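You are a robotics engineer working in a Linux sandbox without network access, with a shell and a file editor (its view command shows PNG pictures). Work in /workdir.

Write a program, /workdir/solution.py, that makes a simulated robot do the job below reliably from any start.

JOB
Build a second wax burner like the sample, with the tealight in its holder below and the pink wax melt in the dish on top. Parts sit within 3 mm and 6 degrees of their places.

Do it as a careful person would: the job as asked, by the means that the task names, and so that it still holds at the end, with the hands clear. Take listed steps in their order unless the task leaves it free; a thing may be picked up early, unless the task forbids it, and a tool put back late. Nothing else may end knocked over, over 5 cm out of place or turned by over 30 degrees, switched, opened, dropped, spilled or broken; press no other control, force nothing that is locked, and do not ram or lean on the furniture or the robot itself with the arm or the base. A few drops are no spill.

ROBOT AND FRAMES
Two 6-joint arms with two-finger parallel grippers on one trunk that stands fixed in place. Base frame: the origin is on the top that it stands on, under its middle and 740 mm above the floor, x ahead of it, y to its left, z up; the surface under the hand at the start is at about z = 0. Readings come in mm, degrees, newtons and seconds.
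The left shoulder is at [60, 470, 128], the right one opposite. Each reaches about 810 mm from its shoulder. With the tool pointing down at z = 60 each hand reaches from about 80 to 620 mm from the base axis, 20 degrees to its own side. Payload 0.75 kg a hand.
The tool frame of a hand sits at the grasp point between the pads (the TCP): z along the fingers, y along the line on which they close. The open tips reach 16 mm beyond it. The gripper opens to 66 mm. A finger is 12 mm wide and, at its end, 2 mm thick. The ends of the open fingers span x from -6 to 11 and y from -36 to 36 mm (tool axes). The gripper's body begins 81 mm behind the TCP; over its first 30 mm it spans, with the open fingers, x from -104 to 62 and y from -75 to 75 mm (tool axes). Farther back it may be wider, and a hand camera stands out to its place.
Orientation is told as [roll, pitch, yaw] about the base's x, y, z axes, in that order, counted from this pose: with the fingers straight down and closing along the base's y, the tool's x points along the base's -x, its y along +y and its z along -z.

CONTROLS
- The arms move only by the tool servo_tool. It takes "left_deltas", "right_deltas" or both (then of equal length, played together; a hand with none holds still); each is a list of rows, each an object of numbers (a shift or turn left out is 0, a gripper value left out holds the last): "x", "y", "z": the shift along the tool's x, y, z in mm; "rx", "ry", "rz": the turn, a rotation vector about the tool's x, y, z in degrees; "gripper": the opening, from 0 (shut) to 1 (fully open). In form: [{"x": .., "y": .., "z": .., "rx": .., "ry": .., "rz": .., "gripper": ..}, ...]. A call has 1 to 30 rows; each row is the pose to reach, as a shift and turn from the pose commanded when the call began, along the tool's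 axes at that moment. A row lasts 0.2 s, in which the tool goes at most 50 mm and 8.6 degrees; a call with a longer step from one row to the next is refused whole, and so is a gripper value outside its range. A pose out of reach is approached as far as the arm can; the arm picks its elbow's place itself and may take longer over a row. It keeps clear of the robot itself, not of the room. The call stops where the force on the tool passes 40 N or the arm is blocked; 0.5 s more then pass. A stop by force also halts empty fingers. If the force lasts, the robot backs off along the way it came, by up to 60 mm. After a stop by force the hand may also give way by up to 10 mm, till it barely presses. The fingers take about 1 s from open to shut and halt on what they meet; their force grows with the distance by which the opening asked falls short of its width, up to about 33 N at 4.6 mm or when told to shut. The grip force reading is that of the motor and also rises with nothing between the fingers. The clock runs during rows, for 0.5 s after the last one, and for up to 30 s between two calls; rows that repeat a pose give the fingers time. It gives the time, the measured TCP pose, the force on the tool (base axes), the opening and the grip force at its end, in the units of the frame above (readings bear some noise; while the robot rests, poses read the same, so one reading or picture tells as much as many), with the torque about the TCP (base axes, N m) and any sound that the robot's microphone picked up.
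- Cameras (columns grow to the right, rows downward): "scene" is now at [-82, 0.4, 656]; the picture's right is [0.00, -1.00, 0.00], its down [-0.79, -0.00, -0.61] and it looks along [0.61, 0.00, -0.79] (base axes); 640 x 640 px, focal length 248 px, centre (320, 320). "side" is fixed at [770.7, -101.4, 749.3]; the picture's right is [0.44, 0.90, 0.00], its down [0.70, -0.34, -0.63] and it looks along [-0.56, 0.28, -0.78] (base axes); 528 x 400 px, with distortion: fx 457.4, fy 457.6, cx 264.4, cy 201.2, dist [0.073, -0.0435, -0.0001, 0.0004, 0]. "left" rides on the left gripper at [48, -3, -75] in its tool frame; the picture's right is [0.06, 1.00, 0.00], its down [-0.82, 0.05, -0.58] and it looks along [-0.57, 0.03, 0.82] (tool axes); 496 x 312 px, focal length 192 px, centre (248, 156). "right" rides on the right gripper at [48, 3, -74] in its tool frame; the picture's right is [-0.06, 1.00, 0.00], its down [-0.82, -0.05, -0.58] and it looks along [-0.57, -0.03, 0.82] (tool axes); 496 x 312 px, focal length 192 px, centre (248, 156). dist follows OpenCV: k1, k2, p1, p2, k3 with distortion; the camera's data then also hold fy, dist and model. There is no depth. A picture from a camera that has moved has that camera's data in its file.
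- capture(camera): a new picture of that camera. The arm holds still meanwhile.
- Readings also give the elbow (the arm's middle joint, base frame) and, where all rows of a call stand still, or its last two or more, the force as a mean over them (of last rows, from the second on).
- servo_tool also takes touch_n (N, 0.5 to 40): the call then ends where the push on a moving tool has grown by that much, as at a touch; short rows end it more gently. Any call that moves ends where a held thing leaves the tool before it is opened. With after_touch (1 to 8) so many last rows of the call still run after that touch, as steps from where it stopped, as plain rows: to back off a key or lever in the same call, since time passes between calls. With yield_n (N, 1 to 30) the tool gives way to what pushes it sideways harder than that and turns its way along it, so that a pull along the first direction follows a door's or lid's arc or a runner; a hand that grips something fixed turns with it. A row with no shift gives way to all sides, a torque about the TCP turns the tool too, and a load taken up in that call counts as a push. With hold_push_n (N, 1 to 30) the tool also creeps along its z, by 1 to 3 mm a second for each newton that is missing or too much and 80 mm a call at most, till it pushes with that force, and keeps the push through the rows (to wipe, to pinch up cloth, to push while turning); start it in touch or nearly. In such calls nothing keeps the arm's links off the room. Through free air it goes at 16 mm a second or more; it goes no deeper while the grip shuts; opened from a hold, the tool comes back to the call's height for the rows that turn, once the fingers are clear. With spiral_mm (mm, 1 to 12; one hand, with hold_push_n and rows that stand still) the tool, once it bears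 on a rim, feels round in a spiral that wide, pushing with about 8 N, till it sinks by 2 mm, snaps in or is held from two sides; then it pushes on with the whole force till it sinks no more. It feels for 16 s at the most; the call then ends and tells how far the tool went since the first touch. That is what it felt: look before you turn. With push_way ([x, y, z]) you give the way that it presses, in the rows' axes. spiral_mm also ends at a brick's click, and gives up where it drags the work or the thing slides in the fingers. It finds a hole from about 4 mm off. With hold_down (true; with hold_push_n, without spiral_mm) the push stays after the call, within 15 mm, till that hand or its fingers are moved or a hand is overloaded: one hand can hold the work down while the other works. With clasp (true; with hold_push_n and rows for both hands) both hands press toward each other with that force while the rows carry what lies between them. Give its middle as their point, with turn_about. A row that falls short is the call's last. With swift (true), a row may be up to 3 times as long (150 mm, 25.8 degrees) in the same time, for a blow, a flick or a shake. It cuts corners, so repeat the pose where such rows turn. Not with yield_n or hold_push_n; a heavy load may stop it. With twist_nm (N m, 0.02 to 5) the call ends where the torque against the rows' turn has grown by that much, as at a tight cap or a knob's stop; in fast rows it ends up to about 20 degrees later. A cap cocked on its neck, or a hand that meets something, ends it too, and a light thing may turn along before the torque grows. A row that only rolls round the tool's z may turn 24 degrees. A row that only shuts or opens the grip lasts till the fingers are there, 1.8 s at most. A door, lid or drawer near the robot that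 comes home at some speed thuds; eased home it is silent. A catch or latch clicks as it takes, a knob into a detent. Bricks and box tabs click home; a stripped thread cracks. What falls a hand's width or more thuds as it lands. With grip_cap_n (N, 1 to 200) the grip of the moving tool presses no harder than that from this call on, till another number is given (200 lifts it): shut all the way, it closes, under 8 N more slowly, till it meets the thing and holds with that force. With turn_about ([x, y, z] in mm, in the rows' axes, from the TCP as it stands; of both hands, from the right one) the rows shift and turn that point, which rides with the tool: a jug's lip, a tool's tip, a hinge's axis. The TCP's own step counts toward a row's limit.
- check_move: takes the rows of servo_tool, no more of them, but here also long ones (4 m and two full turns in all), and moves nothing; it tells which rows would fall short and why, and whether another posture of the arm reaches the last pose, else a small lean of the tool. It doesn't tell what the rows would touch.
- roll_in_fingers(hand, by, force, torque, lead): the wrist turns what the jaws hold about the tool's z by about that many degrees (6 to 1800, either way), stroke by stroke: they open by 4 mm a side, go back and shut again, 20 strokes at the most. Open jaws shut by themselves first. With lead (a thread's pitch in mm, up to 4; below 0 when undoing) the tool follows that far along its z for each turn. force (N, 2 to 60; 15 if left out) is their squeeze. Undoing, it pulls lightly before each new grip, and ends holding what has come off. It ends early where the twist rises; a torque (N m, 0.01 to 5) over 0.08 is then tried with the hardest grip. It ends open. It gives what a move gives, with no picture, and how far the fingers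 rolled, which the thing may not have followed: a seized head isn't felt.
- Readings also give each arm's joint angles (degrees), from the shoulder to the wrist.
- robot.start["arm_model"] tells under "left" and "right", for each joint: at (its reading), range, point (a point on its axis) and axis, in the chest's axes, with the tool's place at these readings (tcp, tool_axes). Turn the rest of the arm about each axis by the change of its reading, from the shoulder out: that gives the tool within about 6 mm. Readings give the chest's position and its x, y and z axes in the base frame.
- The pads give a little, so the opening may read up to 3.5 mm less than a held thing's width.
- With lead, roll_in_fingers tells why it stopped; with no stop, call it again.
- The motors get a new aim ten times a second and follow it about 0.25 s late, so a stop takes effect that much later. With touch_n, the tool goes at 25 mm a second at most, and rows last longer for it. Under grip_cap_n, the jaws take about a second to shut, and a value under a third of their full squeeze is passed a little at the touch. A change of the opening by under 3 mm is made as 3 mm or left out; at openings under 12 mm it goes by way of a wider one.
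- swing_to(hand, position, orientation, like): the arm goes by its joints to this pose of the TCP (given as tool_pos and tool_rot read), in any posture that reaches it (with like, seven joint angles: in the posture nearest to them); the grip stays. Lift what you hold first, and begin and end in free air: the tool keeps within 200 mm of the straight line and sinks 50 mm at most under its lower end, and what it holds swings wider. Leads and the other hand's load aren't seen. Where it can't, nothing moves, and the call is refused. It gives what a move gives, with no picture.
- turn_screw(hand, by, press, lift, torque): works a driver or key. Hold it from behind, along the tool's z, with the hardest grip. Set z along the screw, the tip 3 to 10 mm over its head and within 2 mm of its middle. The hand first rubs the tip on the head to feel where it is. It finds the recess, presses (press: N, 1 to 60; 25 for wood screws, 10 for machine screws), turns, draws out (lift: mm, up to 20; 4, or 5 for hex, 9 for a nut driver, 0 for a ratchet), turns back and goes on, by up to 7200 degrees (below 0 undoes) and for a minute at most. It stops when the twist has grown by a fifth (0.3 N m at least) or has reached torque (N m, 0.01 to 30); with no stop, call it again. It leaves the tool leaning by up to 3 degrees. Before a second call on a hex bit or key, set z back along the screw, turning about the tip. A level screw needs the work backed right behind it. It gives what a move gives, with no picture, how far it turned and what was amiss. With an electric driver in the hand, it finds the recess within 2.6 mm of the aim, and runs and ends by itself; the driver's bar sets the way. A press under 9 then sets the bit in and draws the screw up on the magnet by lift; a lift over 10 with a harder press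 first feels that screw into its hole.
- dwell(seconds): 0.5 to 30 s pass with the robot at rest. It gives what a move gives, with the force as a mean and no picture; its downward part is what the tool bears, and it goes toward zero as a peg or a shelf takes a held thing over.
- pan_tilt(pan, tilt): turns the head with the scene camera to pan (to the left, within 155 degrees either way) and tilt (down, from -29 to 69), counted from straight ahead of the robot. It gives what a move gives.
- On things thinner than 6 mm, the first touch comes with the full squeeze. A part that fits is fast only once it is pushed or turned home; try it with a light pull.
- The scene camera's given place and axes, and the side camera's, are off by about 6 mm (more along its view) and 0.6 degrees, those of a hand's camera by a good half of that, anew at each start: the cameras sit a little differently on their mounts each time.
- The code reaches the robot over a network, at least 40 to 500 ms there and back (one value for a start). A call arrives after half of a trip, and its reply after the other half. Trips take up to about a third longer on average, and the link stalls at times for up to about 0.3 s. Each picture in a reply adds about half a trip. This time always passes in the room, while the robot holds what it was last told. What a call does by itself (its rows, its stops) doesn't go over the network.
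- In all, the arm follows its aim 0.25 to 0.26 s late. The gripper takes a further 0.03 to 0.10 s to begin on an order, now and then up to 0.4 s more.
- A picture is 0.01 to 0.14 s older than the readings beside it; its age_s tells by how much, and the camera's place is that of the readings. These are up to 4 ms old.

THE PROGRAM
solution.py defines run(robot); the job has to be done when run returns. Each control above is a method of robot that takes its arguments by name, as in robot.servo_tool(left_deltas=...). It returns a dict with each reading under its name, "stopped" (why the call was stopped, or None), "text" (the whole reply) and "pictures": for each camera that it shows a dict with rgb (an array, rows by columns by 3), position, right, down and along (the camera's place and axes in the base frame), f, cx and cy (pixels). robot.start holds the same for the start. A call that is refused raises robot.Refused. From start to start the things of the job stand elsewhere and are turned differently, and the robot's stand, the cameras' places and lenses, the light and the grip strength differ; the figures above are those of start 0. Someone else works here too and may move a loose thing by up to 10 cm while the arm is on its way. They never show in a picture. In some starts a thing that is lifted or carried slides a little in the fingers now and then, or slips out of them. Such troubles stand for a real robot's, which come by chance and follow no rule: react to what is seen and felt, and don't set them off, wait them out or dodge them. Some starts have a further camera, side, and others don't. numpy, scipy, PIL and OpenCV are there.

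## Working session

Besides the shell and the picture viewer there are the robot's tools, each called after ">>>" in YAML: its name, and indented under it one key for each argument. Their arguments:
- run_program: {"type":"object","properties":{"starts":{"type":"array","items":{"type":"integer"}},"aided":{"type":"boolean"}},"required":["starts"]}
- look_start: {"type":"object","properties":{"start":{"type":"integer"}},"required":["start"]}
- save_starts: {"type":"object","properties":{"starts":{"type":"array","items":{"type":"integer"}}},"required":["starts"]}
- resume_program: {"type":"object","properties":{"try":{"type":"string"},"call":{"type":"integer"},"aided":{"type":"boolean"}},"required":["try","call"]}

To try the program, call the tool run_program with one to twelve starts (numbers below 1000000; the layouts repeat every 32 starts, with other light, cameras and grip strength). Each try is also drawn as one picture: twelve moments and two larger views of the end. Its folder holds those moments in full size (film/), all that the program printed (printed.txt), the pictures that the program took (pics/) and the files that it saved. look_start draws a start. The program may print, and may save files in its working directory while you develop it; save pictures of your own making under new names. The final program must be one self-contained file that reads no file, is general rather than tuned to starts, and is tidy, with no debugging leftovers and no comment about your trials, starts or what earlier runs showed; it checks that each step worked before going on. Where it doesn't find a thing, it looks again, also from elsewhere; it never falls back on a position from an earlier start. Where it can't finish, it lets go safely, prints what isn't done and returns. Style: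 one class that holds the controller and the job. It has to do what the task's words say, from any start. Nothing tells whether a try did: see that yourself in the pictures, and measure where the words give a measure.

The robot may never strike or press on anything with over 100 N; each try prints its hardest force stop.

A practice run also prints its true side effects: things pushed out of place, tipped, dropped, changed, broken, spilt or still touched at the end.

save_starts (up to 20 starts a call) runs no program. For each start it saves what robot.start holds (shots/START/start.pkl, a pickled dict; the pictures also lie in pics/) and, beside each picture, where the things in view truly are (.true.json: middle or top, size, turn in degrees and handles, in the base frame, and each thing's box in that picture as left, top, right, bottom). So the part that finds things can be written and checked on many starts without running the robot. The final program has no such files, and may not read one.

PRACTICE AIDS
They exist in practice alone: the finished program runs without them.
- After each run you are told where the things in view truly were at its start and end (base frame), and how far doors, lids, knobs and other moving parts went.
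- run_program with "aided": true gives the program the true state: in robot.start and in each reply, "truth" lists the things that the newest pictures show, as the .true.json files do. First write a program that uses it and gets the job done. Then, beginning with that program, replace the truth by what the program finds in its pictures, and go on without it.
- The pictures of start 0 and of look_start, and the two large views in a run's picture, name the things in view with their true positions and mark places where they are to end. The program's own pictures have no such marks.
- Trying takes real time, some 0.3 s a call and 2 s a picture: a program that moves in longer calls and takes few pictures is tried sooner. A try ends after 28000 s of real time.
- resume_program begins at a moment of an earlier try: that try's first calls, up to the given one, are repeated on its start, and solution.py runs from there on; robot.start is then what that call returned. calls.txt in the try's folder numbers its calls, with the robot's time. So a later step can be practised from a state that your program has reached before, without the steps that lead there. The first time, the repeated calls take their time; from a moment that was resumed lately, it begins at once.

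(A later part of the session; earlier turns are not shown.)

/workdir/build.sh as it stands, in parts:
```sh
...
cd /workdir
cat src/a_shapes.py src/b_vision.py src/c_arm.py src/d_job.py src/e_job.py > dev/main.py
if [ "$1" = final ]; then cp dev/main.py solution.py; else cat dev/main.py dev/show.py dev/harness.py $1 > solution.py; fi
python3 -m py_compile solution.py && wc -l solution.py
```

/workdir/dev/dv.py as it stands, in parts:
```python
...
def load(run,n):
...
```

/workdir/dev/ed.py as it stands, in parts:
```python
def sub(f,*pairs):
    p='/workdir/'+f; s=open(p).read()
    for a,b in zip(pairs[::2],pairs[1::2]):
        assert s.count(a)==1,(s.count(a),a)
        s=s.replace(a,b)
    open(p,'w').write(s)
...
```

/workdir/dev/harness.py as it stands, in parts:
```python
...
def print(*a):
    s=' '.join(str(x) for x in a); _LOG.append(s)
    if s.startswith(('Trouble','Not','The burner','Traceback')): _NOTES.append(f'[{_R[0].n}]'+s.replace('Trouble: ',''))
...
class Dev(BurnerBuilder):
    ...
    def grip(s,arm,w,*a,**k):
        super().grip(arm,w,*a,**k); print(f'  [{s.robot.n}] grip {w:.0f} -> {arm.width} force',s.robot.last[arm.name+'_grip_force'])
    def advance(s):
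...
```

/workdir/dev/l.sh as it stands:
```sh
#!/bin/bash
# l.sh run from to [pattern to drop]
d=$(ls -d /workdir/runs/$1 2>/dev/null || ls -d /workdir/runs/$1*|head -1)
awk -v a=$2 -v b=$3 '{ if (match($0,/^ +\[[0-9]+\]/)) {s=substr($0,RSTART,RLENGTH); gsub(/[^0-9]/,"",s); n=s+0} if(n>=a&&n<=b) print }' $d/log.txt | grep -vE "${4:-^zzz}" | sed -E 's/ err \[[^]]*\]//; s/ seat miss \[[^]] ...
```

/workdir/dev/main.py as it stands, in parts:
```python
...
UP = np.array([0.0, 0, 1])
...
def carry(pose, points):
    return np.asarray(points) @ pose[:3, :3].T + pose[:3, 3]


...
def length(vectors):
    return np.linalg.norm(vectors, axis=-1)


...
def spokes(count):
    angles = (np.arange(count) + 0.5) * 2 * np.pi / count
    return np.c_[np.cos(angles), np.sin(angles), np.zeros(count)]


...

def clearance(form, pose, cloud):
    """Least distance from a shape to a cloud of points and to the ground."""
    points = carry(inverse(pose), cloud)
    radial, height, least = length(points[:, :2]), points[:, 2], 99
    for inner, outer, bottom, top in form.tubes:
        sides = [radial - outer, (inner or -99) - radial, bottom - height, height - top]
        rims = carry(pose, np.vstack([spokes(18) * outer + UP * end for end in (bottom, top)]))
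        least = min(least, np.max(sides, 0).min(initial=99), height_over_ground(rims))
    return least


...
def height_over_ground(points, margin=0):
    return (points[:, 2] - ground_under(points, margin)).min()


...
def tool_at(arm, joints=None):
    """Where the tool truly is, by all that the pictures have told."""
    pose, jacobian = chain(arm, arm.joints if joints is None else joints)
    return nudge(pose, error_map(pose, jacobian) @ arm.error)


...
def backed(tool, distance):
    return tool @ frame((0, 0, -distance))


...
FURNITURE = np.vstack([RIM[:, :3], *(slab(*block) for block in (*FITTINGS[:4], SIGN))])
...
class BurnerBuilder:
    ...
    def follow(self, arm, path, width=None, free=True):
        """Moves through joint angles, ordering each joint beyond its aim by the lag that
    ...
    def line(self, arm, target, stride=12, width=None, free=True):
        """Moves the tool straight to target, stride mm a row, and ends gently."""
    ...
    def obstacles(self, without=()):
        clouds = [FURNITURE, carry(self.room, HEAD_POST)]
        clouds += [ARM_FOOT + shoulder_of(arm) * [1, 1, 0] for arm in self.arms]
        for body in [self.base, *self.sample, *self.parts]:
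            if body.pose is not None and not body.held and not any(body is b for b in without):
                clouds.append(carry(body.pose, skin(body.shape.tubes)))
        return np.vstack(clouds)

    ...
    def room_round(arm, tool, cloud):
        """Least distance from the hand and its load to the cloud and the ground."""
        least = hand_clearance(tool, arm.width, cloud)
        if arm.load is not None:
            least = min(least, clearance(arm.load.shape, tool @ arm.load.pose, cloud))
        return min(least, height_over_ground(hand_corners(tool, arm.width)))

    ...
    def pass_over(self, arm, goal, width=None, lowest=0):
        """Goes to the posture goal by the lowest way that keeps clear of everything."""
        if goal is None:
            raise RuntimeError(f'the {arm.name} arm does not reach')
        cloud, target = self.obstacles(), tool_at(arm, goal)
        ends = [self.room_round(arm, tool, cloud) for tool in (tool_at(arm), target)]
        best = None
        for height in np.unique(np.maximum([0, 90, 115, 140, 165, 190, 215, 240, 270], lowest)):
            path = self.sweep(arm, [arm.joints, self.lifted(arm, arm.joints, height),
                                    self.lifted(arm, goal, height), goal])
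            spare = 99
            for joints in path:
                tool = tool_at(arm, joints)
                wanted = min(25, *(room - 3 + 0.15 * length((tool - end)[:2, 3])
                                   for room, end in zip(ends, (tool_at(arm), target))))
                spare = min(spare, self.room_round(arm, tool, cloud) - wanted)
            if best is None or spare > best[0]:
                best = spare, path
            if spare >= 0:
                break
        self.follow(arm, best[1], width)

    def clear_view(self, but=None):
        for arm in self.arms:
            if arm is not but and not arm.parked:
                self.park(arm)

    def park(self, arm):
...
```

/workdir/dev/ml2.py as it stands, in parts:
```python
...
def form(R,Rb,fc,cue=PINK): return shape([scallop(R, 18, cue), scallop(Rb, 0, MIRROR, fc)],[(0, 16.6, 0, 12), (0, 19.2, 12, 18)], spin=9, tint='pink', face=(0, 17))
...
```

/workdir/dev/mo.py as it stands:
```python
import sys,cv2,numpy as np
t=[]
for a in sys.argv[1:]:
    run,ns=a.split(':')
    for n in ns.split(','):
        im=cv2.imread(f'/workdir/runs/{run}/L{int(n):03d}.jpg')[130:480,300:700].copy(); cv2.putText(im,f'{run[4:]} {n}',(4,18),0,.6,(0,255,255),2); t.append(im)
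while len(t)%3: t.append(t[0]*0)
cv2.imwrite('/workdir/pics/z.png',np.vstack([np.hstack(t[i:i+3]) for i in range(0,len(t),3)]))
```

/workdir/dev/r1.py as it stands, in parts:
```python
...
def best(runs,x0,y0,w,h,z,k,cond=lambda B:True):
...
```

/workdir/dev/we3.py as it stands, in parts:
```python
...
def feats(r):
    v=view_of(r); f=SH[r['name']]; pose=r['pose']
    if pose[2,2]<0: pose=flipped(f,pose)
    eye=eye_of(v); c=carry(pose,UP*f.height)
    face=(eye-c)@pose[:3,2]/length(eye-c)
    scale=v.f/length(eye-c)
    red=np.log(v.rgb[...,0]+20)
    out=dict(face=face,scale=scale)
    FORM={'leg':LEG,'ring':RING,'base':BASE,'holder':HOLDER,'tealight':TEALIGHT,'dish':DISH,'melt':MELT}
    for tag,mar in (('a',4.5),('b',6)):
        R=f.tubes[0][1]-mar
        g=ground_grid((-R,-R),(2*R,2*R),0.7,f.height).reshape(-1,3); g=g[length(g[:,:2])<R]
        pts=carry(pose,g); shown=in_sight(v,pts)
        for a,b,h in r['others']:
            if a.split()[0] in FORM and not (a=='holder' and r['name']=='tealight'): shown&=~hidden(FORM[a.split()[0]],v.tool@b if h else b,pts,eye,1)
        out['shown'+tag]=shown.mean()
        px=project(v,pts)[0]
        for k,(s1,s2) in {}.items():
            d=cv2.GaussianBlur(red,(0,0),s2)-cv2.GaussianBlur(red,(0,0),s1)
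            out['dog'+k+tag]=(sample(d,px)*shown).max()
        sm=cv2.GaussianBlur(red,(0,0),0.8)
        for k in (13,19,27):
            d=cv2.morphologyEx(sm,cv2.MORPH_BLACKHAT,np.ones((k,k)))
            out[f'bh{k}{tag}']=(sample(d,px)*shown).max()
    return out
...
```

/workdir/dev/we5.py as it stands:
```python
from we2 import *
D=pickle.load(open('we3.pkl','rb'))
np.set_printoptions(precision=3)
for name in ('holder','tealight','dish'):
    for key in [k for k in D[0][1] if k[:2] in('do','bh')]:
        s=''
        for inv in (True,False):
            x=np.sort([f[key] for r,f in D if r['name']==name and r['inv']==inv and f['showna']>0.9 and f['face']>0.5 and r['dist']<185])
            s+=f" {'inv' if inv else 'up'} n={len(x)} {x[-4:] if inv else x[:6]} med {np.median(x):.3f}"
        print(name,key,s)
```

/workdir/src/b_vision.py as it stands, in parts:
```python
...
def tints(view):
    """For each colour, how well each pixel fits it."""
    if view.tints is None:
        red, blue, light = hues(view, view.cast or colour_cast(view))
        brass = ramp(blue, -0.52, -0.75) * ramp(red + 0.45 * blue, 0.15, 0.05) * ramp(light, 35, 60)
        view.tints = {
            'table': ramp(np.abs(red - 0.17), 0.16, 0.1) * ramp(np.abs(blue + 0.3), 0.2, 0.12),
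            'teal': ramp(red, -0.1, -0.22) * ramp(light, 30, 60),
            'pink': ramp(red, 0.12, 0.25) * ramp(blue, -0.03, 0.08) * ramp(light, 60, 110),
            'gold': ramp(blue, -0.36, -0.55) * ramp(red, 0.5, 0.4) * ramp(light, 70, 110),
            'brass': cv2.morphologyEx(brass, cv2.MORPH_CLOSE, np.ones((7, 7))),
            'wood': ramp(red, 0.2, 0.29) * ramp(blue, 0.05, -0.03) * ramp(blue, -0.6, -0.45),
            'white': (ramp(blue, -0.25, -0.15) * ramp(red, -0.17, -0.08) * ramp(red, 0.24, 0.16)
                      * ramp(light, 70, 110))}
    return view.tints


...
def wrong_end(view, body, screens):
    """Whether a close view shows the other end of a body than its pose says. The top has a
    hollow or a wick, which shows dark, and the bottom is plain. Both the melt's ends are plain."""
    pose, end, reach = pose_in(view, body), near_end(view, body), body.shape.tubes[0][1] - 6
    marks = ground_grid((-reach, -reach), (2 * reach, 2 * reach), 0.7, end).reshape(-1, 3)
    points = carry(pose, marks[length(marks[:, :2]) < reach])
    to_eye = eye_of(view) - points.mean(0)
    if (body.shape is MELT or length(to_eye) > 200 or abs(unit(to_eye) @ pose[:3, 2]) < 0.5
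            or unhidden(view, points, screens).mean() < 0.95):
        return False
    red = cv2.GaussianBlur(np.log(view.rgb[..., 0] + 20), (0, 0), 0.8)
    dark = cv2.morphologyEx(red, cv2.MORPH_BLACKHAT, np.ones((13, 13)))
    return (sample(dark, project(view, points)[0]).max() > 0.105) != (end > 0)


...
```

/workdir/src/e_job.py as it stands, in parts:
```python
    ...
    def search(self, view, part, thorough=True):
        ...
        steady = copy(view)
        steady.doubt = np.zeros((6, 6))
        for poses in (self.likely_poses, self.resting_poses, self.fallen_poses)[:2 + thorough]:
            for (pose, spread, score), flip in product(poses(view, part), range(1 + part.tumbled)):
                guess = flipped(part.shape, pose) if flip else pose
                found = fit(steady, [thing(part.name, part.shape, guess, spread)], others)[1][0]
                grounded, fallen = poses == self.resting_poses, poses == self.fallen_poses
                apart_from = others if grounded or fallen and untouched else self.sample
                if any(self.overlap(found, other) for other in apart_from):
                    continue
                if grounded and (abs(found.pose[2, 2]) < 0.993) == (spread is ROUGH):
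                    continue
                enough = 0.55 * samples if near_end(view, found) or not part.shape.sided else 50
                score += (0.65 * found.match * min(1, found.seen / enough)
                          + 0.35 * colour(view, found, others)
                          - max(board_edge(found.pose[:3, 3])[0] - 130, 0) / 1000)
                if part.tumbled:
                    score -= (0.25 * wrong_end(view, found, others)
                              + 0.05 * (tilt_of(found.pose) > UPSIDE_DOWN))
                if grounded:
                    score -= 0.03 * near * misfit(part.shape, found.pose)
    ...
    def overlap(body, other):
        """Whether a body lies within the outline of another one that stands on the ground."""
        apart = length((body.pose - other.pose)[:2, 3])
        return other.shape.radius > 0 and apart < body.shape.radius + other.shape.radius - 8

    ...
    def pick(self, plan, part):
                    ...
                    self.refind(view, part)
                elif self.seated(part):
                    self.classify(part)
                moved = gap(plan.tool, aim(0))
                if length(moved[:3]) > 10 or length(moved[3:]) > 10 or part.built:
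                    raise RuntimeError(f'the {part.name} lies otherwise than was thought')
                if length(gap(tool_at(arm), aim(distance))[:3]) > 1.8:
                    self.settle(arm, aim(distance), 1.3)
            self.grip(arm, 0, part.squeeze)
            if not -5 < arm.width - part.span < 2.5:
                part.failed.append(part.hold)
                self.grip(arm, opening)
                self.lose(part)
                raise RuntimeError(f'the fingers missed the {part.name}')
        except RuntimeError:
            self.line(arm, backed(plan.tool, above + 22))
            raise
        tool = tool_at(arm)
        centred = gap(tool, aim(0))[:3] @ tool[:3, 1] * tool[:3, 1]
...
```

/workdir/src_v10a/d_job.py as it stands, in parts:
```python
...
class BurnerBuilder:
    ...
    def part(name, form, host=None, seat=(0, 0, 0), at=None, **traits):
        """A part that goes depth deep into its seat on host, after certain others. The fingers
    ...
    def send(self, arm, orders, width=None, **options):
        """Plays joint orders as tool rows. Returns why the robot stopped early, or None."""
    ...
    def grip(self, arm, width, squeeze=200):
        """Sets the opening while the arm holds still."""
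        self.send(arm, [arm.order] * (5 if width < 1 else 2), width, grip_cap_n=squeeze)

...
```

```bash
cd /workdir; W=220 dev/l.sh 056_start19 0 50 'xxx' | head -70
```

```text
 [1] survey<survey n=2 miss [0.1 0.2 -0.1 0.1 0 -0.] F [0.3 0.2 0.6] w 65.9
 [2] park n=5 miss [0.8 0.4 0.3 0 -0.3 0.2] F [1.7 0.8 1.3] w 65.9
 [3] survey<survey n=4 miss [0.2 0.4 1. 0 -0.1 0.1] F [-0.8 -0.8 0.1] w 65.9
 [4] park n=4 miss [1.9 0.5 -0.1 0.3 -0.2 0.] F [1.8 0.6 1.3] w 65.9
 search dish True [-269. 79.4 9.] ax(0.0,-0.0) 1.00/120 
 search holder True [206.7 -137.8 0.] ax(-0.0,-0.0) 0.96/131 
 search melt True [-269.4 5. 9.] ax(0.0,-0.0) 1.00/99 
 search tealight True [-173.5 -98.9 9.] ax(0.0,-0.0) 0.99/82 
kit [175.8 114.3 0.] ax(0.0,-0.0)
== holder sight 5 7.3
== calibrate right 5
 [6] travel n=24 miss [1.3 0.9 -7.1 1.1 -1.6 -0.1] F [0.4 1. 0.1] w 65.9
 [7] grip 40 -> 40.0 force 0.1
 [9] grip 66 -> 65.9 force 0.1
 [11] look right calibrate tool [162.5 -0.4 198.4] w 65.9 corr [3. 0 0.6 -3.8 -0.4 1.4] hits 1027/1076 base:0.92/178 leg 1:1.00/96 leg 2:0.99/97 leg 3:1.00/97 ring:1.00/192
 holder at [206.7 -137.8 0.] ax(-0.0,-0.0) TRUE-est [0.7 1.4 0.1] tilt 0 base [-0.2 0.3 -0.]
 mount right [53.7 3.5 -79.]
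 [12] travel n=19 miss [3.2 -0.4 -3. 0.3 -0.6 -0.] F [0.3 -0.8 0.] w 65.9
 [13] look right inspect tool [236.9 -139.2 122.] w 65.9 corr [-2. -1. -1.4 0.6 -0.2 0.] hits 382/439 base:1.00/47 ring:1.00/134
 holder at [206.7 -137.8 0.] ax(-0.0,-0.0) TRUE-est [0.7 1.4 0.1] tilt 0 base [-0.2 0.4 -0.]
 search holder True [206.6 -137.8 0.] ax(-0.0,-0.0) 0.98/133 TRUE [207.4 -136.4 9.] tilt 0
 plan holder left cost 44 q [92.2 49.9 50.1 0 80.1 46.4] lean 0 spot None 1.4s
== calibrate left 13
 [15] park n=29 miss [-2.6 -0.6 6.4 1.9 1.5 0.5] F [-1. -0.2 0.4] w 65.9
 [16] travel n=20 miss [-1.1 0.6 -5. 0.5 1.2 -0.1] F [0. -0.2 0.2] w 65.9
 [17] grip 40 -> 40.0 force 0.0
 [19] grip 66 -> 65.9 force 0.1
 [21] look left calibrate tool [-8.9 43.1 201.3] w 65.9 corr [-6.1 5.4 0.9 0.8 2. -0.8] hits 719/754 base:1.00/182 leg 1:0.97/97 leg 2:0.95/55
 holder at [206.6 -137.8 0.] ax(-0.0,-0.0) TRUE-est [0.8 1.4 0.1] tilt 0 base [-1. -0.1 -0.]
 mount left [50.5 -3.9 -73.7]
 plan holder left cost 44 q [92.5 49.8 50.3 1.6 78.4 47.4] lean 0 spot None 1.3s
== holder pick 21 43.2
 [22] park n=20 miss [2.3 -0.8 2.1 0.5 -1.1 0.2] F [0.8 -0.9 0.7] w 65.9
 [24] travel n=55 miss [1.9 4.5 -6.9 1.7 -0.9 0.1] F [-0.1 -1. -0.3] w 65.9
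 [25] look right pick tool [237.7 -159.6 60.2] w 65.9 corr [2.1 0.8 0.1 0.1 -0.3 -0.] hits 197/198 holder:1.00/122
 holder at [206.7 -138.1 -0.] ax(-0.0,-0.0) TRUE-est [0.7 1.7 0.1] tilt 0 base [-1. -0.1 -0.]
 [26] settle n=4 miss [-0.5 2. -0.1 0 0.1 -0.5] F [-0.6 -0.5 -0.3] w 65.9
 [27] settle n=2 miss [-0.2 2.1 0 0.3 -0.3 -0.2] F [0.9 -0.3 -1.1] w 65.9
 [28] settle n=2 miss [-0.7 0.7 0 0 -0.1 -0.1] F [0.5 0.7 -1.8] w 65.9
 [29] look right pick tool [223.6 -155. 34.5] w 65.9 corr [0.1 -0.1 -0.3 -0.1 -0.1 0.] hits 145/145 holder:1.00/110
 holder at [206.8 -138.1 0.] ax(-0.0,-0.0) TRUE-est [0.6 1.7 0.1] tilt 0 base [-1. -0.1 -0.]
 [30] settle n=3 miss [4.4 -4.8 10.6 -0.1 0 0.1] F [-0.4 -1.1 0.9] w 65.9
 [31] settle n=3 miss [4.4 -4.7 10.6 -0.1 0 0.1] F [0.4 -0.5 1.4] w 65.9
 [32] settle n=3 miss [4.4 -4.7 10.5 -0.1 0 0.1] F [-0.6 -1.3 1.3] w 65.9
 [33] look right pick tool [219.4 -151.3 28.9] w 65.9 corr [-0.2 -0.1 0.1 -0.1 0 0.] hits 140/140 holder:1.00/110
 holder at [206.8 -138.1 -0.] ax(-0.0,-0.0) TRUE-est [0.6 1.7 0.1] tilt 0 base [-1. -0.1 -0.]
 [34] settle n=3 miss [1. 0.3 -0.7 -0.2 -0.1 -0.2] F [0.1 -0.6 1.] w 65.9
 [35] grip 0 -> 46.4 force 32.5
 [36] pick n=6 miss [-1.1 0.6 -23.7 0.4 -0.5 0.1] F [-1.2 -0.3 -2.1] w 46.4
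 [37] look right check_load tool [215.9 -145.4 17.7] w 46.4 corr [0. 0.3 0.1 0 0 -0.] hits 134/134 holder:1.00/110
 holder held [-0.5 0 -20.9] ax(-37.2,-0.0) at [206.8 -135.9 1.4] ax(-0.3,-0.8) TRUE-est [0.6 1.6 -0.3] tilt 1 base [-1. -0.1 -0.]
 [38] travel n=38 miss [230.5 8.9 -98.2 73.3 -133.5 72.3] F [-1.2 -0.2 -2.4] w 46.4
Trouble: the right arm was stopped: it did not get where it was sent
== holder put 38 79.5
 [39] travel n=33 miss [215.2 -170.2 -55.1 0.7 -0.5 45.3] F [0.2 1.1 -2.4] w 46.4
Trouble: the right arm was stopped: it did not get where it was sent
== holder put 39 80.8
 [40] travel n=33 miss [215. -170.2 -54.9 0.7 -0.5 45.3] F [-0.6 -0.3 -2.] w 46.4
Trouble: the right arm was stopped: it did not get where it was sent
== holder put 40 82.0
 [41] travel n=33 miss [214.9 -170.2 -54.7 0.7 -0.4 45.3] F [-0.7 0 -2.] w 46.4
Trouble: the right arm was stopped: it did not get where it was sent
== holder put 41 83.2
 [42] travel n=33 miss [214.4 -170.3 -54.6 0.7 -0.4 45.3] F [-0.1 0.8 -2.] w 46.4
Trouble: the right arm was stopped: it did not get where it was sent
== holder put 42 84.4
 [43] travel n=33 miss [214.3 -170.2 -54.4 0.7 -0.3 45.2] F [-0.5 0.1 -2.3] w 46.4
Trouble: the right arm was stopped: it did not get where it was sent
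== holder put 43 85.6
 [44] travel n=33 miss [214.2 -170.2 -54.2 0.7 -0.3 45.2] F [-0.8 1.4 -1.8] w 46.4
```

```bash
cd /workdir; python - <<'E'
import pickle,sys
sys.path.insert(0,'dev')
from dv import *
d,log,room=pickle.load(open('runs/056_start19/dump.pkl','rb'))
for n in (29,30,31,34,36,38,39,40,54,55,56):
    k,a,o=log[n-1]
    if k!='servo_tool': print(n,k); continue
    print(n,k,o['stopped'],o['right_tool_pos'],o['right_tool_rot'],o['right_joint angles'],o['right_elbow']); print('   ',[l for l in o['text'].split('\n') if ':' not in l[:22] or 'row' in l][:4])
E
W=160 dev/l.sh 056_start19 53 66 'xxx' | head -30
```

```text
29 capture
30 servo_tool None [5.7, -94.4, 32.5] [-3.0, 39.4, -135.0] [116.1, 10.4, 0.0, 128.5, -61.6, 41.5, -61.8] [9.9, -369.0, 411.9]
    ["right hand out of reach, approached as far as the arm can: row 2 (row 2: the arm would meet the robot's body; short by 9.0 mm and 0.0 degrees)", "right joints allow a turn about the tool's z of: [0.0, -110.0]"]
31 servo_tool None [5.8, -94.4, 32.5] [-3.0, 39.4, -135.0] [116.1, 10.4, 0.0, 128.4, -61.6, 41.5, -61.8] [9.9, -369.0, 411.9]
    ["right hand out of reach, approached as far as the arm can: row 1 (row 1: the arm would meet the robot's body; short by 22.0 mm and 0.0 degrees)", "right joints allow a turn about the tool's z of: [0.0, -110.0]"]
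34 servo_tool None [10.6, -91.4, 20.8] [-2.8, 39.2, -135.2] [115.0, 12.4, 0.0, 128.4, -63.6, 40.1, -59.8] [7.9, -358.9, 408.0]
    ["right hand out of reach, approached as far as the arm can: row 1 (row 1: the arm would meet the robot's body; short by 8.0 mm and 0.0 degrees)", "right joints allow a turn about the tool's z of: [0.0, -100.0]"]
36 servo_tool None [11.4, -90.8, 20.7] [-1.7, 39.0, -134.4] [114.9, 12.7, 0.0, 128.0, -62.8, 40.6, -61.3] [8.1, -358.0, 408.0]
    ["right hand out of reach, approached as far as the arm can: row 2 (row 2: the arm would meet the robot's body; short by 5.0 mm and 0.0 degrees)", "right joints allow a turn about the tool's z of: [0.0, -110.0]"]
38 servo_tool None [11.4, -90.5, 21.1] [-1.8, 39.1, -134.4] [114.8, 12.6, 0.0, 127.9, -62.8, 40.6, -61.3] [8.1, -358.0, 408.0]
    ["right hand out of reach, approached as far as the arm can: row 2 (row 2: the arm would meet the robot's body; short by 5.0 mm and 1.0 degrees)", "right joints allow a turn about the tool's z of: [0.0, -110.0]"]
39 servo_tool None [11.6, -90.4, 21.3] [-1.9, 39.1, -134.5] [114.8, 12.6, 0.0, 127.9, -62.8, 40.6, -61.3] [8.1, -358.0, 408.0]
    ["right hand out of reach, approached as far as the arm can: row 1 (row 1: the arm would meet the robot's body; short by 8.0 mm and 1.0 degrees)", "right joints allow a turn about the tool's z of: [0.0, -110.0]"]
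40 servo_tool None [11.6, -90.2, 21.5] [-1.9, 39.1, -134.5] [114.8, 12.6, 0.0, 127.9, -62.8, 40.6, -61.3] [8.1, -358.0, 408.0]
    ["right hand out of reach, approached as far as the arm can: row 1 (row 1: the arm would meet the robot's body; short by 8.0 mm and 1.0 degrees)", "right joints allow a turn about the tool's z of: [0.0, -110.0]"]
54 servo_tool None [11.8, -88.8, 23.7] [-2.4, 39.3, -135.0] [114.7, 12.4, 0.0, 127.7, -62.8, 40.6, -61.2] [9.1, -359.0, 408.0]
    ["right hand out of reach, approached as far as the arm can: row 1 (row 1: the arm would meet the robot's body; short by 8.0 mm and 1.0 degrees)", "right joints allow a turn about the tool's z of: [0.0, -110.0]"]
55 servo_tool None [11.8, -88.8, 23.7] [-2.4, 39.3, -135.0] [114.7, 12.4, 0.0, 127.7, -62.8, 40.6, -61.2] [9.1, -359.0, 408.0]
    ["right hand out of reach, approached as far as the arm can: row 1 (row 1: the arm would meet the robot's body; short by 14.0 mm and 1.0 degrees)", "right joints allow a turn about the tool's z of: [0.0, -110.0]"]
56 capture
 [53] travel n=33 miss [213.7 -170. -53. 0.7 0 45.1] F [-0.7 -0.1 -1.4] w 46.4
Trouble: the right arm was stopped: it did not get where it was sent
== holder put 53 97.7
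 [54] travel n=33 miss [213.6 -170. -52.8 0.7 0 45.1] F [-0.5 0.6 -2.] w 46.4
Trouble: the right arm was stopped: it did not get where it was sent
== holder put 54 99.0
 [55] travel n=2 miss [-2.1 2.4 -14. 0.7 0.3 0.] F [-0.8 1.4 -1.1] w 46.4
 [56] look right check_load tool [213.9 -145. 20.6] w 46.4 corr [0. -0.1 0 0 0 -0.] hits 134/134 holder:1.00/110
 holder held [-0.5 0 -20.9] ax(-37.2,-0.1) at [204.7 -135.6 4.4] ax(0.2,-0.7) TRUE-est [0.7 2.3 -0.3] tilt 0 base [-1. -0.1 -0.]
 [57] settle n=2 miss [2.8 -1.2 13.8 -0.4 -0.3 -0.1] F [0.3 -1.6 -1.8] w 46.4
 [58] settle n=3 miss [0.5 0.4 7.6 -0.1 -0.1 -0.3] F [0.8 -0.5 -0.7] w 46.4
 [59] settle n=2 miss [-0.5 -0.6 3.7 -0.1 0 0.1] F [-0.4 1.3 -1.7] w 46.4
 [60] look right check_load tool [216.5 -147.3 27.3] w 46.4 corr [0.5 0.6 0.3 0.1 0 -0.1] hits 139/139 holder:1.00/110
 holder held [-0.5 0 -20.9] ax(-37.2,-0.0) at [207.3 -138.1 11.] ax(0.1,0.0) TRUE-est [0.1 1.7 0.1] tilt 0 base [-1. -0.1 -0.]
 [61] put n=6 miss [0.8 0.8 2.4 -0.1 0.2 -0.4] F [-0.6 0.3 2.6] w 46.4
Trouble: the right arm was stopped: it did not get where it was sent
== holder put 61 107.5
 [62] travel n=2 miss [-0.2 0.4 -2.6 0.3 0 0.2] F [0.1 1.7 0.2] w 46.4
 [63] look right check_load tool [215.2 -147.3 31.8] w 46.4 corr [-0.6 -0.4 -0.1 0 0. 0.1] hits 140/140 holder:1.00/110
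 holder held [-0.5 0 -20.9] ax(-37.2,-0.1) at [205.9 -138. 15.5] ax(-0.0,-0.4) TRUE-est [0.5 1.6 -0.4] tilt 0 base [-1. -0.1 -0.]
 [64] settle n=2 miss [2.5 -0.7 -2.7 -0.4 -0.8 0.1] F [0.4 -1.1 -1.1] w 46.4
 [65] settle n=2 miss [0.2 -0.1 -0.1 -0.3 0.2 -0.1] F [0.6 1.4 -0.9] w 46.4
 [66] look right check_load tool [216.8 -147.8 23.1] w 46.4 corr [0.1 -0.5 -0.1 0 0 -0.] hits 137/138 holder:0.99/110
 holder held [-0.5 0 -20.9] ax(-37.2,0.0) at [207.5 -138.7 6.8] ax(0.2,0.4) TRUE-est [0.9 2.3 -0.7] tilt 1 base [-1. -0.1 -0.]
```

```bash
cd /workdir; W=200 dev/l.sh 056_start1 422 466 'settle|travel|withdraw|park' | cut -c1-190 | head -60
```

```text
 [422] grip 66 -> 66.0 force 0.0
Trouble: the melt slipped out of the fingers
== melt find 422 870.4
 [425] look right inspect tool [-221.4 206.1 203.9] w 66.0 corr [-0.3 0.8 0.5 -0.1 0.2 0.1] hits 693/788 base:0.76/49 holder:0.82/38 tealight:0.96/27 leg 1:0.95/66 ring:0.89/53 dish:1.00/43
 search melt True [-220.6 182.5 18.] ax(0.0,-0.0) 1.00/72 TRUE [-220.3 182.8 9.] tilt 180
 plan melt right cost 48 q [87.3 48.5 62.7 -26.7 93.4 -43.4] lean -38 spot [-126.5 213.8 19.2] 12.1s
== melt pick 425 878.6
 [427] look right pick tool [-196.3 208.3 45.7] w 58.0 corr [0.9 -0.4 0.1 0 -0.1 -0.] hits 123/123 melt:1.00/74
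 melt at [-220.8 182.4 18.] ax(0.0,-0.0) TRUE-est [0.5 0.3 0.] tilt 180 base [-1. -0.7 -0.]
 search melt True [-220.8 182.2 18.] ax(0.0,-0.0) 1.00/74 TRUE [-220.3 182.8 9.] tilt 180
 [431] look right pick tool [-208. 199.3 31.] w 58.0 corr [0.1 -0.2 0.3 0 0 0.] hits 119/119 melt:1.00/72
 melt at [-220.8 182.4 18.] ax(0.0,-0.0) TRUE-est [0.5 0.4 0.] tilt 180 base [-1. -0.7 -0.]
 search melt True [-221.8 180.7 -8.3] ax(-1.4,-2.0) 1.00/72 TRUE [-220.3 182.8 9.] tilt 180
 [432] pick n=3 miss [-1.2 0 1.8 -0.1 0.2 0.] F [0.8 -1.2 0.3] w 58.0
Trouble: the melt lies otherwise than was thought
 plan melt left cost 12 q [73.6 39.9 69.4 4. 73.6 27.2] lean 0 spot None 0.1s
== melt pick 432 904.9
 [437] look left pick tool [-224.4 176.2 68.2] w 58.0 corr [0.2 0.2 0.6 0 0.1 0.] hits 189/189 melt:1.00/72
 melt at [-221.5 180.4 -12.4] ax(-1.5,-2.6) TRUE-est [1.4 2.8 12.4] tilt 180 base [-1. -0.7 -0.]
 search melt True [-221.1 181.1 11.1] ax(-0.5,-0.8) 1.00/72 TRUE [-220.3 182.8 9.] tilt 180
 [438] pick n=2 miss [0 -1.6 -1.3 -0.3 0.2 0.3] F [0.6 -3.6 0.2] w 58.0
Trouble: the melt lies otherwise than was thought
 plan melt False spot [-186.3 233.6 19.2] 0.3s
== melt sight 438 925.2
 [440] look left inspect tool [-222. 180.2 113.1] w 66.0 corr [-0.8 0.4 0 -0.2 -0.3 0.1] hits 108/108 
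 melt at [-221.1 181.1 11.1] ax(-0.5,-0.8) TRUE-est [0.9 1.9 6.9] tilt 180 base [-1. -0.7 -0.]
 search melt True [-220.6 182.7 18.] ax(0.0,-0.0) 1.00/72 TRUE [-220.3 182.8 9.] tilt 180
 plan melt right cost 47 q [87.5 48.2 63.5 -26.9 93. -43.7] lean -38 spot [-126.5 213.8 19.2] 11.1s
== melt pick 440 928.2
 [445] look right pick tool [-195.7 221.9 60.1] w 58.0 corr [0. 0.2 0.2 0.1 -0.1 0.] hits 154/154 melt:1.00/86
 melt at [-220.7 182.4 18.] ax(-0.0,-0.0) TRUE-est [0.4 0.3 0.] tilt 180 base [-1. -0.7 -0.]
 search melt True [-220.8 182. 18.] ax(0.0,-0.0) 1.00/85 TRUE [-220.3 182.8 9.] tilt 180
 [447] look right pick tool [-208.5 199.6 28.9] w 58.0 corr [0.1 -0.2 -0.3 0 0. 0.] hits 116/116 melt:1.00/72
 melt at [-220.9 182.5 18.] ax(0.0,0.0) TRUE-est [0.6 0.3 0.] tilt 180 base [-1. -0.7 -0.]
 search melt True [-221.9 180.7 -8.2] ax(-1.5,-1.9) 1.00/72 TRUE [-220.3 182.8 9.] tilt 180
 [448] pick n=3 miss [-0.3 -0.4 -0.7 0 0.3 -0.1] F [0.3 1.2 -0.7] w 58.0
Trouble: the melt lies otherwise than was thought
 plan melt left cost 12 q [73.5 39.9 69.6 4.1 73.4 26.8] lean 0 spot None 0.1s
== melt pick 448 962.5
 [453] look left pick tool [-223. 176.3 68.4] w 58.0 corr [0.7 -0.3 0.2 0.2 0.1 -0.1] hits 190/190 melt:1.00/72
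 melt at [-222.1 180.3 -12.4] ax(-1.3,-2.3) TRUE-est [2. 2.9 12.4] tilt 180 base [-1. -0.7 -0.]
 search melt True [-221.6 181. 11.] ax(-1.0,-1.1) 1.00/72 TRUE [-220.3 182.8 9.] tilt 180
 [454] pick n=2 miss [-1.3 -0.8 -0.6 -0.3 0.3 -0.] F [-1. -1.3 0.1] w 58.0
Trouble: the melt lies otherwise than was thought
 plan melt False spot [-186.3 233.6 19.2] 0.3s
== melt sight 454 982.7
 [456] look left inspect tool [-223.4 179.6 111.5] w 66.0 corr [-0.8 0.3 -0.1 -0.1 -0.1 0.2] hits 104/104 
 melt at [-221.6 181. 11.] ax(-1.0,-1.1) TRUE-est [1.4 1.9 7.] tilt 180 base [-1. -0.7 -0.]
 search melt True [-220.8 182.9 18.] ax(-0.0,-0.0) 1.00/72 TRUE [-220.3 182.8 9.] tilt 180
 plan melt right cost 47 q [87.6 48.1 63.6 -27. 92.9 -43.6] lean -38 spot [-126.5 213.8 19.2] 10.3s
== melt pick 456 985.7
 [461] look right pick tool [-195.5 214.9 57.5] w 58.0 corr [-0.6 -0.1 0.5 -0.1 0 -0.1] hits 149/149 melt:1.00/83
 melt at [-220.7 182.3 18.] ax(-0.0,-0.0) TRUE-est [0.4 0.5 0.] tilt 180 base [-1. -0.7 -0.]
 search melt True [-220.9 182. 18.] ax(0.0,-0.0) 1.00/81 TRUE [-220.3 182.8 9.] tilt 180
 [463] look right pick tool [-208.5 200.4 29.3] w 58.0 corr [0.5 0.1 -0.2 0 0. 0.1] hits 116/116 melt:1.00/72
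 melt at [-220.9 182.4 18.] ax(0.0,0.0) TRUE-est [0.6 0.4 0.] tilt 180 base [-1. -0.7 -0.]
 search melt True [-221.9 180.7 -8.1] ax(-1.4,-2.0) 1.00/72 TRUE [-220.3 182.8 9.] tilt 180
 [464] pick n=3 miss [-2.6 0.7 0.5 -0.1 0.1 -0.1] F [-0.3 -3.2 -1.] w 58.0
Trouble: the melt lies otherwise than was thought
Not done: melt
```

```bash
cd /workdir; W=200 dev/l.sh 056_start26 118 200 'settle|travel|withdraw|park' | cut -c1-170 | head -75
```

```text
 [118] grip 66 -> 65.9 force 0.1
Trouble: the tealight slipped out of the fingers
== tealight find 118 227.2
 [121] look left inspect tool [38.2 136.2 203.7] w 65.9 corr [1.1 -0.6 -0.5 -0.4 0 -0.1] hits 985/990 base:1.00/162 holder:0.98/110 leg 1:1.00/97 ring:1.00/122 melt:1.00/
 search tealight True [35.9 159.7 0.] ax(-0.0,-0.0) 1.00/60 TRUE [36.7 160.1 6.] tilt 180
 plan tealight left cost 1 q [54.2 0.6 131.4 0.3 49.3 2.8] lean 0 spot None 0.0s
== tealight pick 121 234.9
 [123] look left pick tool [34.7 155.5 67.] w 57.8 corr [0.6 -0.1 0.7 0.2 -0.1 0.1] hits 669/706 base:0.87/98 holder:0.98/102 tealight:0.93/70 leg 1:1.00/23 ring:0.94/178
 tealight at [35.8 159.8 -0.] ax(-0.0,0.0) TRUE-est [0.8 0.4 -5.5] tilt 180 base [0.1 0.1 -0.]
 search tealight True [35.5 159.6 16.] ax(-0.0,0.0) 0.99/70 TRUE [36.7 160.1 6.] tilt 180
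 [124] pick n=2 miss [0.6 -0.1 -0.3 0 -0.1 -0.1] F [0.9 -0.1 0.3] w 57.8
Trouble: the tealight lies otherwise than was thought
 plan tealight left cost 44 q [75.5 17.8 118.9 -28.8 73.9 -34.5] lean -38 spot [-136.9 187.4 19.] 7.7s
== tealight pick 124 240.7
 [126] look left pick tool [4. 177. 50.4] w 57.8 corr [-0.2 0.1 -0.2 0.1 0 -0.] hits 240/245 base:0.95/77 holder:1.00/77 tealight:0.99/70
 tealight at [35.9 159.6 16.] ax(-0.0,-0.0) TRUE-est [0.8 0.6 1.5] tilt 180 base [0.8 -0.1 -0.]
 [128] look left pick tool [15.9 170.2 32.3] w 57.8 corr [0. -0.1 -0.1 0 -0.1 -0.] hits 163/168 base:0.91/57 holder:1.00/33 tealight:1.00/60
 tealight at [35.8 159.7 16.] ax(-0.0,-0.0) TRUE-est [0.8 0.4 1.5] tilt 180 base [0.7 -0.1 -0.]
 [130] look left pick tool [25.2 165.6 17.1] w 57.8 corr [0. 0.2 -0.2 0.1 -0.1 0.1] hits 115/121 base:0.87/45 tealight:1.00/60
 tealight at [35.7 159.6 16.] ax(-0.0,-0.0) TRUE-est [0.9 0.6 1.5] tilt 180 base [0.7 -0.2 -0.]
 [131] grip 0 -> 37.4 force 16.0
 [132] pick n=7 miss [-0.2 0.5 -0.8 0.2 -0.1 0.2] F [0.7 0.6 -3.] w 37.4
 [133] look left check_load tool [24.9 166.1 51.5] w 37.4 corr [-0.1 -0.3 0.4 0 -0.1 0.1] hits 239/247 base:0.92/92 holder:0.99/74 tealight:1.00/60
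 tealight held [-11.2 -0.3 -5.7] ax(37.4,0.5) at [35.8 160.1 53.9] ax(0.6,-0.4) TRUE-est [-0.2 0 2.6] tilt 176 base [0.5 -0.1 -0.]
== tealight put 133 262.7
 !! 134 stopped in row 7 (left hand): the held thing left the tool; the commanded pose is now the measured one []
 [136] grip 66 -> 66.1 force 0.1
Trouble: the tealight slipped out of the fingers
== tealight find 136 269.4
 [138] look left inspect tool [29.8 159.6 203.6] w 66.1 corr [0.1 0.3 0.5 -0.3 0.1 -0.] hits 1028/1037 base:1.00/125 holder:0.92/62 leg 1:0.99/96 leg 2:0.98/90 leg 3:0.99
 search tealight True [31.5 152.1 0.] ax(-0.0,-0.0) 1.00/70 TRUE [32.1 151.9 6.] tilt 180
 plan tealight left cost 2 q [53.4 2. 129.8 0.2 49.4 17.] lean 0 spot None 0.0s
== tealight pick 138 273.6
 [140] look left pick tool [30.2 147. 65.5] w 58.0 corr [0.5 -0.6 -0.8 0 0 0.] hits 621/647 base:0.89/142 holder:0.99/110 tealight:0.96/70 ring:0.96/99 melt:1.00/57
 tealight at [31.8 152.3 -0.] ax(-0.0,0.0) TRUE-est [0.3 -0.4 -5.5] tilt 180 base [-0.1 0.1 -0.]
 [142] look left pick tool [29.8 148.4 42.8] w 58.0 corr [0 -0.3 -0.1 0 0 0.] hits 493/519 base:0.88/133 holder:0.97/110 tealight:0.97/70 ring:0.96/92
 tealight at [31.8 152.2 -0.] ax(-0.0,0.0) TRUE-est [0.3 -0.3 -5.5] tilt 180 base [-0.1 0 -0.]
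 [144] look left pick tool [30.6 149. 25.1] w 58.0 corr [-0.2 0 -0.1 0.1 0 0.] hits 383/400 base:0.93/118 holder:0.98/110 tealight:0.90/70 ring:1.00/46
 tealight at [31.8 152.1 -0.] ax(0.0,0.0) TRUE-est [0.2 -0.2 -5.5] tilt 180 base [-0.2 0.1 -0.]
 !! 145 stopped in row 1 (left hand): the force on the tool passed its limit at 40 N (the readings are from after the stop); the commanded pose is now the measured one []
 [145] grip 0 -> 37.8 force 10.8
 [146] pick n=7 miss [1.4 0.6 -1.1 0 -0.3 -0.2] F [0.2 0.2 -1.8] w 38.9
 [147] look left check_load tool [31.1 149.3 59.2] w 38.9 corr [0.4 0.2 0.4 -0.1 -0.1 -0.] hits 416/466 base:0.90/109 holder:0.98/110 tealight:0.40/55 ring:0.98/57
 tealight held [-4.5 0.1 -25.9] ax(0.2,-0.1) at [33.5 153.1 33.3] ax(-0.4,0.0) TRUE-est [-2.3 -1.3 -32.8] tilt 180 base [-0.3 -0.1 -0.]
== tealight put 147 285.8
 [149] look left check_load tool [-4.8 36.2 86.4] w 38.9 corr [-1.2 -0.2 0.5 0.2 0 -0.1] hits 426/469 base:0.95/102 holder:0.98/52 tealight:0.46/68 leg 3:1.00/23 ring:1.0
 tealight held [-4.5 0.1 -25.9] ax(0.2,-0.1) at [-1.7 39.6 60.5] ax(-0.0,-0.7) TRUE-est [32.8 112.4 -60.] tilt 180 base [-0.1 -0.1 -0.]
 [151] look left check_load tool [-3.4 34.5 69.3] w 38.9 corr [0 0 0 0.1 0.1 0.1] hits 394/440 base:0.96/113 holder:0.98/49 tealight:0.44/70 melt:1.00/34
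 tealight held [-4.5 0.1 -25.9] ax(0.2,-0.1) at [-0.2 37.6 43.5] ax(-0.3,-0.1) TRUE-est [31.3 114.2 -43.] tilt 180 base [-0.1 -0.1 -0.]
 [154] look left check_load tool [-4.8 35.8 76.1] w 38.9 corr [0.3 0.6 -0.1 0.1 -0.1 -0.1] hits 382/426 base:0.95/104 holder:1.00/57 tealight:0.42/66 melt:0.96/23
 tealight held [-9.3 -0.5 -30.7] ax(8.0,2.5) at [-0.7 38.7 44.4] ax(0.3,0.1) TRUE-est [31.7 113.1 -43.9] tilt 180 base [-0.2 -0.1 -0.]
 [158] look left check_load tool [-7.7 32.7 80.3] w 38.9 corr [-0.4 -0.9 0.2 -0.1 0.1 0.] hits 370/392 base:0.95/117 holder:1.00/18 tealight:0.79/72 leg 3:1.00/18 melt:1.
 tealight held [-20.1 -2.3 -37.6] ax(10.0,3.8) at [2.9 42.8 40.2] ax(-1.2,-1.5) TRUE-est [28.5 109.3 -39.7] tilt 180 base [-0.2 -0.1 -0.]
 [162] look left check_load tool [-13.8 23. 76.7] w 38.9 corr [0.1 0.3 0.2 0.1 -0.1 -0.1] hits 331/347 base:0.96/101 holder:1.00/23 tealight:0.80/60
 tealight held [-28.7 -4.1 -32.4] ax(7.8,3.2) at [2.2 41.6 40.8] ax(-0.6,-0.3) TRUE-est [29. 110.3 -40.3] tilt 180 base [-0.2 -0.2 -0.]
 [163] put n=8 miss [0 -1. 0.7 -0.1 0.2 0.2] F [-2.2 2.8 0.] w 38.9
 [164] look left check_load tool [-18.3 15.2 60.4] w 38.9 corr [0. -0.1 -0.3 0 0 0.] hits 278/293 base:0.94/78 holder:1.00/45 tealight:0.83/60
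 tealight held [-32.4 -4.9 -23.6] ax(4.4,3.0) at [0 38.2 32.7] ax(1.6,2.1) TRUE-est [30.8 113.2 -32.2] tilt 180 base [-0.3 -0.2 -0.]
 [165] grip 44 -> 43.7 force 0.1
 [166] release n=4 miss [0 -0.4 0.3 -0.1 0 0.1] F [2. -0.2 -1.4] w 43.7
 [168] grip 66 -> 65.9 force 0.1
 [169] look left judge tool [-16.7 19.3 97.9] w 65.9 corr [0.3 0.3 0.1 -0.1 0 -0.] hits 590/599 base:0.98/97 holder:1.00/103 tealight:0.88/60 ring:1.00/53 melt:1.00/102
 tealight at [0.3 38.9 26.7] ax(-0.6,-2.7) TRUE-est [30.9 113.5 -26.2] tilt 180 base [-0.4 -0.1 -0.]
 search tealight False 0.88/60 TRUE [31.1 151.8 12.] tilt 180
Trouble: the tealight is not where it was
== tealight find 169 314.8
 [171] look left inspect tool [-0.6 39.8 200.] w 65.9 corr [0.1 0.6 0 -0.1 0.1 -0.] hits 829/835 base:1.00/159 holder:1.00/110 leg 2:0.96/96 leg 3:0.99/97 ring:0.99/107
 search tealight True [-183.7 -81.7 25.9] ax(-22.0,-64.1) 0.89/85 TRUE [31.1 151.8 12.] tilt 180
== tealight sight 171 318.0
 [173] look left inspect tool [-162.9 -75.9 147.6] w 65.9 corr [-1.2 -0.1 -0.1 0.1 0 0.1] hits 194/194 melt:1.00/99
 tealight at [-183.7 -81.7 25.9] ax(-22.0,-64.1) TRUE-est [219.1 243.9 -16.5] tilt 180 base [-0.2 -0.1 -0.]
 search tealight True [-192.5 -96.6 28.2] ax(1.5,81.2) 0.87/85 TRUE [31.1 151.8 12.] tilt 180
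 plan tealight left cost 18 q [59.2 44.3 64.7 -33.6 55.8 -112.3] lean 65 spot [-100. 140. 13.4] 7.3s
== tealight pick 173 324.4
 [175] look left pick tool [-189.5 -54.3 69.6] w 57.8 corr [0.2 0.2 -0.7 -0.1 0 -0.] hits 317/333 tealight:0.84/85 ring:0.97/77 melt:1.00/95
```

```bash
cd /workdir; python dev/mo.py 056_start26:123,140,142
```

```text
(no output)
```

View /workdir/pics/z.png

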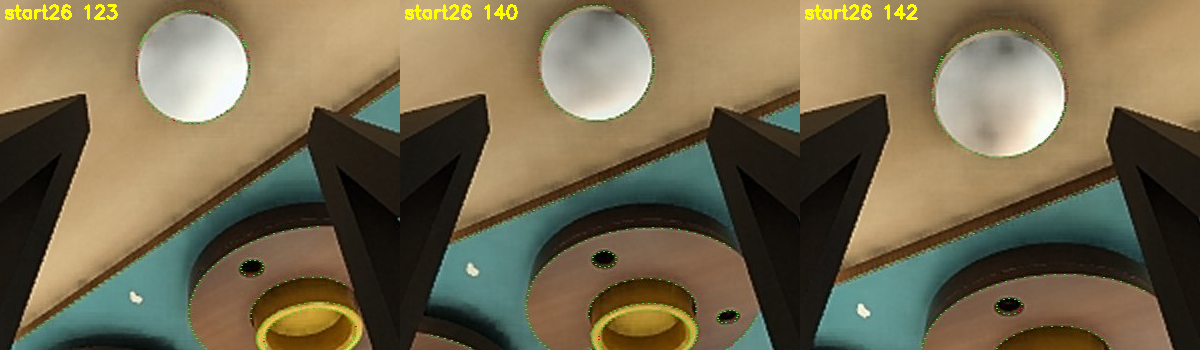

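```bash
cd /workdir/dev; python we.py; sed -i 's/for k in (13,19,27):/for k in (5,7,9,13):/' we3.py; python we3.py; python we5.py | grep 'b '
```

```text
59 Counter({('holder', False, 'pick'): 1699, ('tealight', False, 'pick'): 1231, ('dish', False, 'pick'): 795, ('holder', False, 'inspect'): 588, ('tealight', False, 'inspect'): 410, ('holder', False, 'judge'): 361, ('tealight', False, 'judge'): 256, ('dish', False, 'judge'): 158, ('dish', False, 'inspect'): 153, ('holder', True, 'pick'): 128, ('tealight', True, 'pick'): 115, ('dish', True, 'pick'): 27, ('tealight', True, 'inspect'): 16, ('tealight', True, 'judge'): 12, ('holder', True, 'judge'): 7})
holder bh5b  inv n=111 [0.021 0.022 0.024 0.131] med 0.011 up n=294 [0.087 0.099 0.101 0.102 0.103 0.104] med 0.163
holder bh7b  inv n=111 [0.032 0.032 0.034 0.218] med 0.014 up n=294 [0.15  0.155 0.159 0.16  0.161 0.161] med 0.249
holder bh9b  inv n=111 [0.042 0.043 0.054 0.251] med 0.017 up n=294 [0.195 0.196 0.199 0.201 0.203 0.204] med 0.329
holder bh13b  inv n=111 [0.072 0.08  0.09  0.26 ] med 0.020 up n=294 [0.261 0.281 0.296 0.301 0.308 0.312] med 0.478
tealight bh5b  inv n=84 [0.02  0.022 0.057 0.09 ] med 0.009 up n=249 [0.031 0.102 0.113 0.129 0.177 0.177] med 0.330
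tealight bh7b  inv n=84 [0.034 0.043 0.093 0.177] med 0.011 up n=249 [0.038 0.115 0.122 0.169 0.186 0.199] med 0.379
tealight bh9b  inv n=84 [0.05  0.064 0.128 0.233] med 0.013 up n=249 [0.045 0.115 0.139 0.184 0.186 0.205] med 0.390
tealight bh13b  inv n=84 [0.086 0.151 0.178 0.348] med 0.021 up n=249 [0.054 0.115 0.148 0.186 0.209 0.226] med 0.401
dish bh5b  inv n=27 [0.018 0.019 0.019 0.02 ] med 0.012 up n=219 [0.052 0.055 0.062 0.063 0.064 0.066] med 0.129
dish bh7b  inv n=27 [0.022 0.022 0.023 0.024] med 0.013 up n=219 [0.081 0.086 0.089 0.092 0.095 0.097] med 0.192
dish bh9b  inv n=27 [0.025 0.027 0.027 0.028] med 0.015 up n=219 [0.11  0.113 0.114 0.116 0.122 0.124] med 0.241
dish bh13b  inv n=27 [0.029 0.03  0.044 0.058] med 0.017 up n=219 [0.148 0.148 0.152 0.157 0.157 0.159] med 0.325
```

```bash
cd /workdir; python - <<'E'
import sys; sys.path.insert(0,'dev')
from ed import *
sub('src/b_vision.py','np.ones((13, 13)))','np.ones((7, 7)))','.max() > 0.105)','.max() > 0.06)')
sub('src/e_job.py','''                if any(self.overlap(found, other) for other in apart_from):
                    continue
''','''                if any(self.overlap(found, other) for other in apart_from):
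                    continue
                if clearance(part.shape, found.pose, np.zeros((0, 3))) < -5 and not grounded:
                    continue
''','''            self.grip(arm, 0, part.squeeze)
            if not -5 < arm.width - part.span < 2.5:
''','''            if self.grip(arm, 0, part.squeeze) or not -5 < arm.width - part.span < 2.5:
''')
sub('src/d_job.py','''        """Sets the opening while the arm holds still."""
        self.send(''','''        """Sets the opening while the arm holds still. Returns why it was stopped, or None."""
        return self.send(''')
sub('dev/harness.py','''        super().grip(arm,w,*a,**k); print(f'  [{s.robot.n}] grip {w:.0f} -> {arm.width} force',s.robot.last[arm.name+'_grip_force'])''','''        r=super().grip(arm,w,*a,**k); print(f'  [{s.robot.n}] grip {w:.0f} -> {arm.width} force',s.robot.last[arm.name+'_grip_force']); return r''')
E
grep -h -B1 -E "grip 0 " runs/0[345]*/log.txt | grep '!!' | cut -c1-150 | sed -E 's/!! [0-9]+//' | sort | uniq -c | sort -rn | head; grep -h -c "grip 0 " runs/0[345]*/log.txt | paste -sd+ | bc
```

```text
      2     stopped in row 1 (left hand): the force on the tool passed its limit at 40 N (the readings are from after the stop); the commanded pose is nbash: bc: command not found
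```

```bash
cd /workdir; python - <<'E'
import sys; sys.path.insert(0,'dev')
from ed import *
sub('src/e_job.py','''                if clearance(part.shape, found.pose, np.zeros((0, 3))) < -5 and not grounded:
                    continue
''','''                if not (grounded or fallen) and clearance(part.shape, found.pose, FURNITURE[:0]) < -5:
                    continue
''')
sub('src/e_job.py','''                if not (grounded or fallen) and clearance(part.shape, found.pose, FURNITURE[:0]) < -5:
                    continue
''','''                if not (grounded or fallen) and height_of(part.shape, found.pose) < -5:
                    continue
''')
sub('src/a_shapes.py','''    radial, height, least = length(points[:, :2]), points[:, 2], 99
    for inner, outer, bottom, top in form.tubes:
        sides = [radial - outer, (inner or -99) - radial, bottom - height, height - top]
        rims = carry(pose, np.vstack([spokes(18) * outer + UP * end for end in (bottom, top)]))
        least = min(least, np.max(sides, 0).min(initial=99), height_over_ground(rims))
    return least
''','''    radial, height, least = length(points[:, :2]), points[:, 2], height_of(form, pose)
    for inner, outer, bottom, top in form.tubes:
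        sides = [radial - outer, (inner or -99) - radial, bottom - height, height - top]
        least = min(least, np.max(sides, 0).min(initial=99))
    return least
''','''def clearance(form, pose, cloud):''','''def height_of(form, pose):
    """How far a shape is off the ground."""
    rims = [spokes(18) * outer + UP * end for _, outer, *ends in form.tubes for end in ends]
    return height_over_ground(carry(pose, np.vstack(rims)))


def clearance(form, pose, cloud):''')
sub('src/d_job.py','''        """Goes to the posture goal by the lowest way that keeps clear of everything."""
''','''        """Goes to the posture goal by the lowest way that keeps clear of everything.
        A hand that cannot set off, as it may beside the robot's body, backs out."""
''','''        cloud, target = self.obstacles(), tool_at(arm, goal)
        ends = [self.room_round(arm, tool, cloud) for tool in (tool_at(arm), target)]
''','''        cloud, start, target = self.obstacles(), tool_at(arm), tool_at(arm, goal)
        ends = [self.room_round(arm, tool, cloud) for tool in (start, target)]
''','''zip(ends, (tool_at(arm), target))))''','''zip(ends, (start, target))))''','''        self.follow(arm, best[1], width)
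''','''        try:
            self.follow(arm, best[1], width)
        except RuntimeError:
            if length((tool_at(arm) - start)[:3, 3]) < 5:
                self.line(arm, backed(start, 40))
            raise
''')
E
./build.sh dev/x8.py; awk 'length>100' dev/main.py
```

```text
2072 solution.py
```

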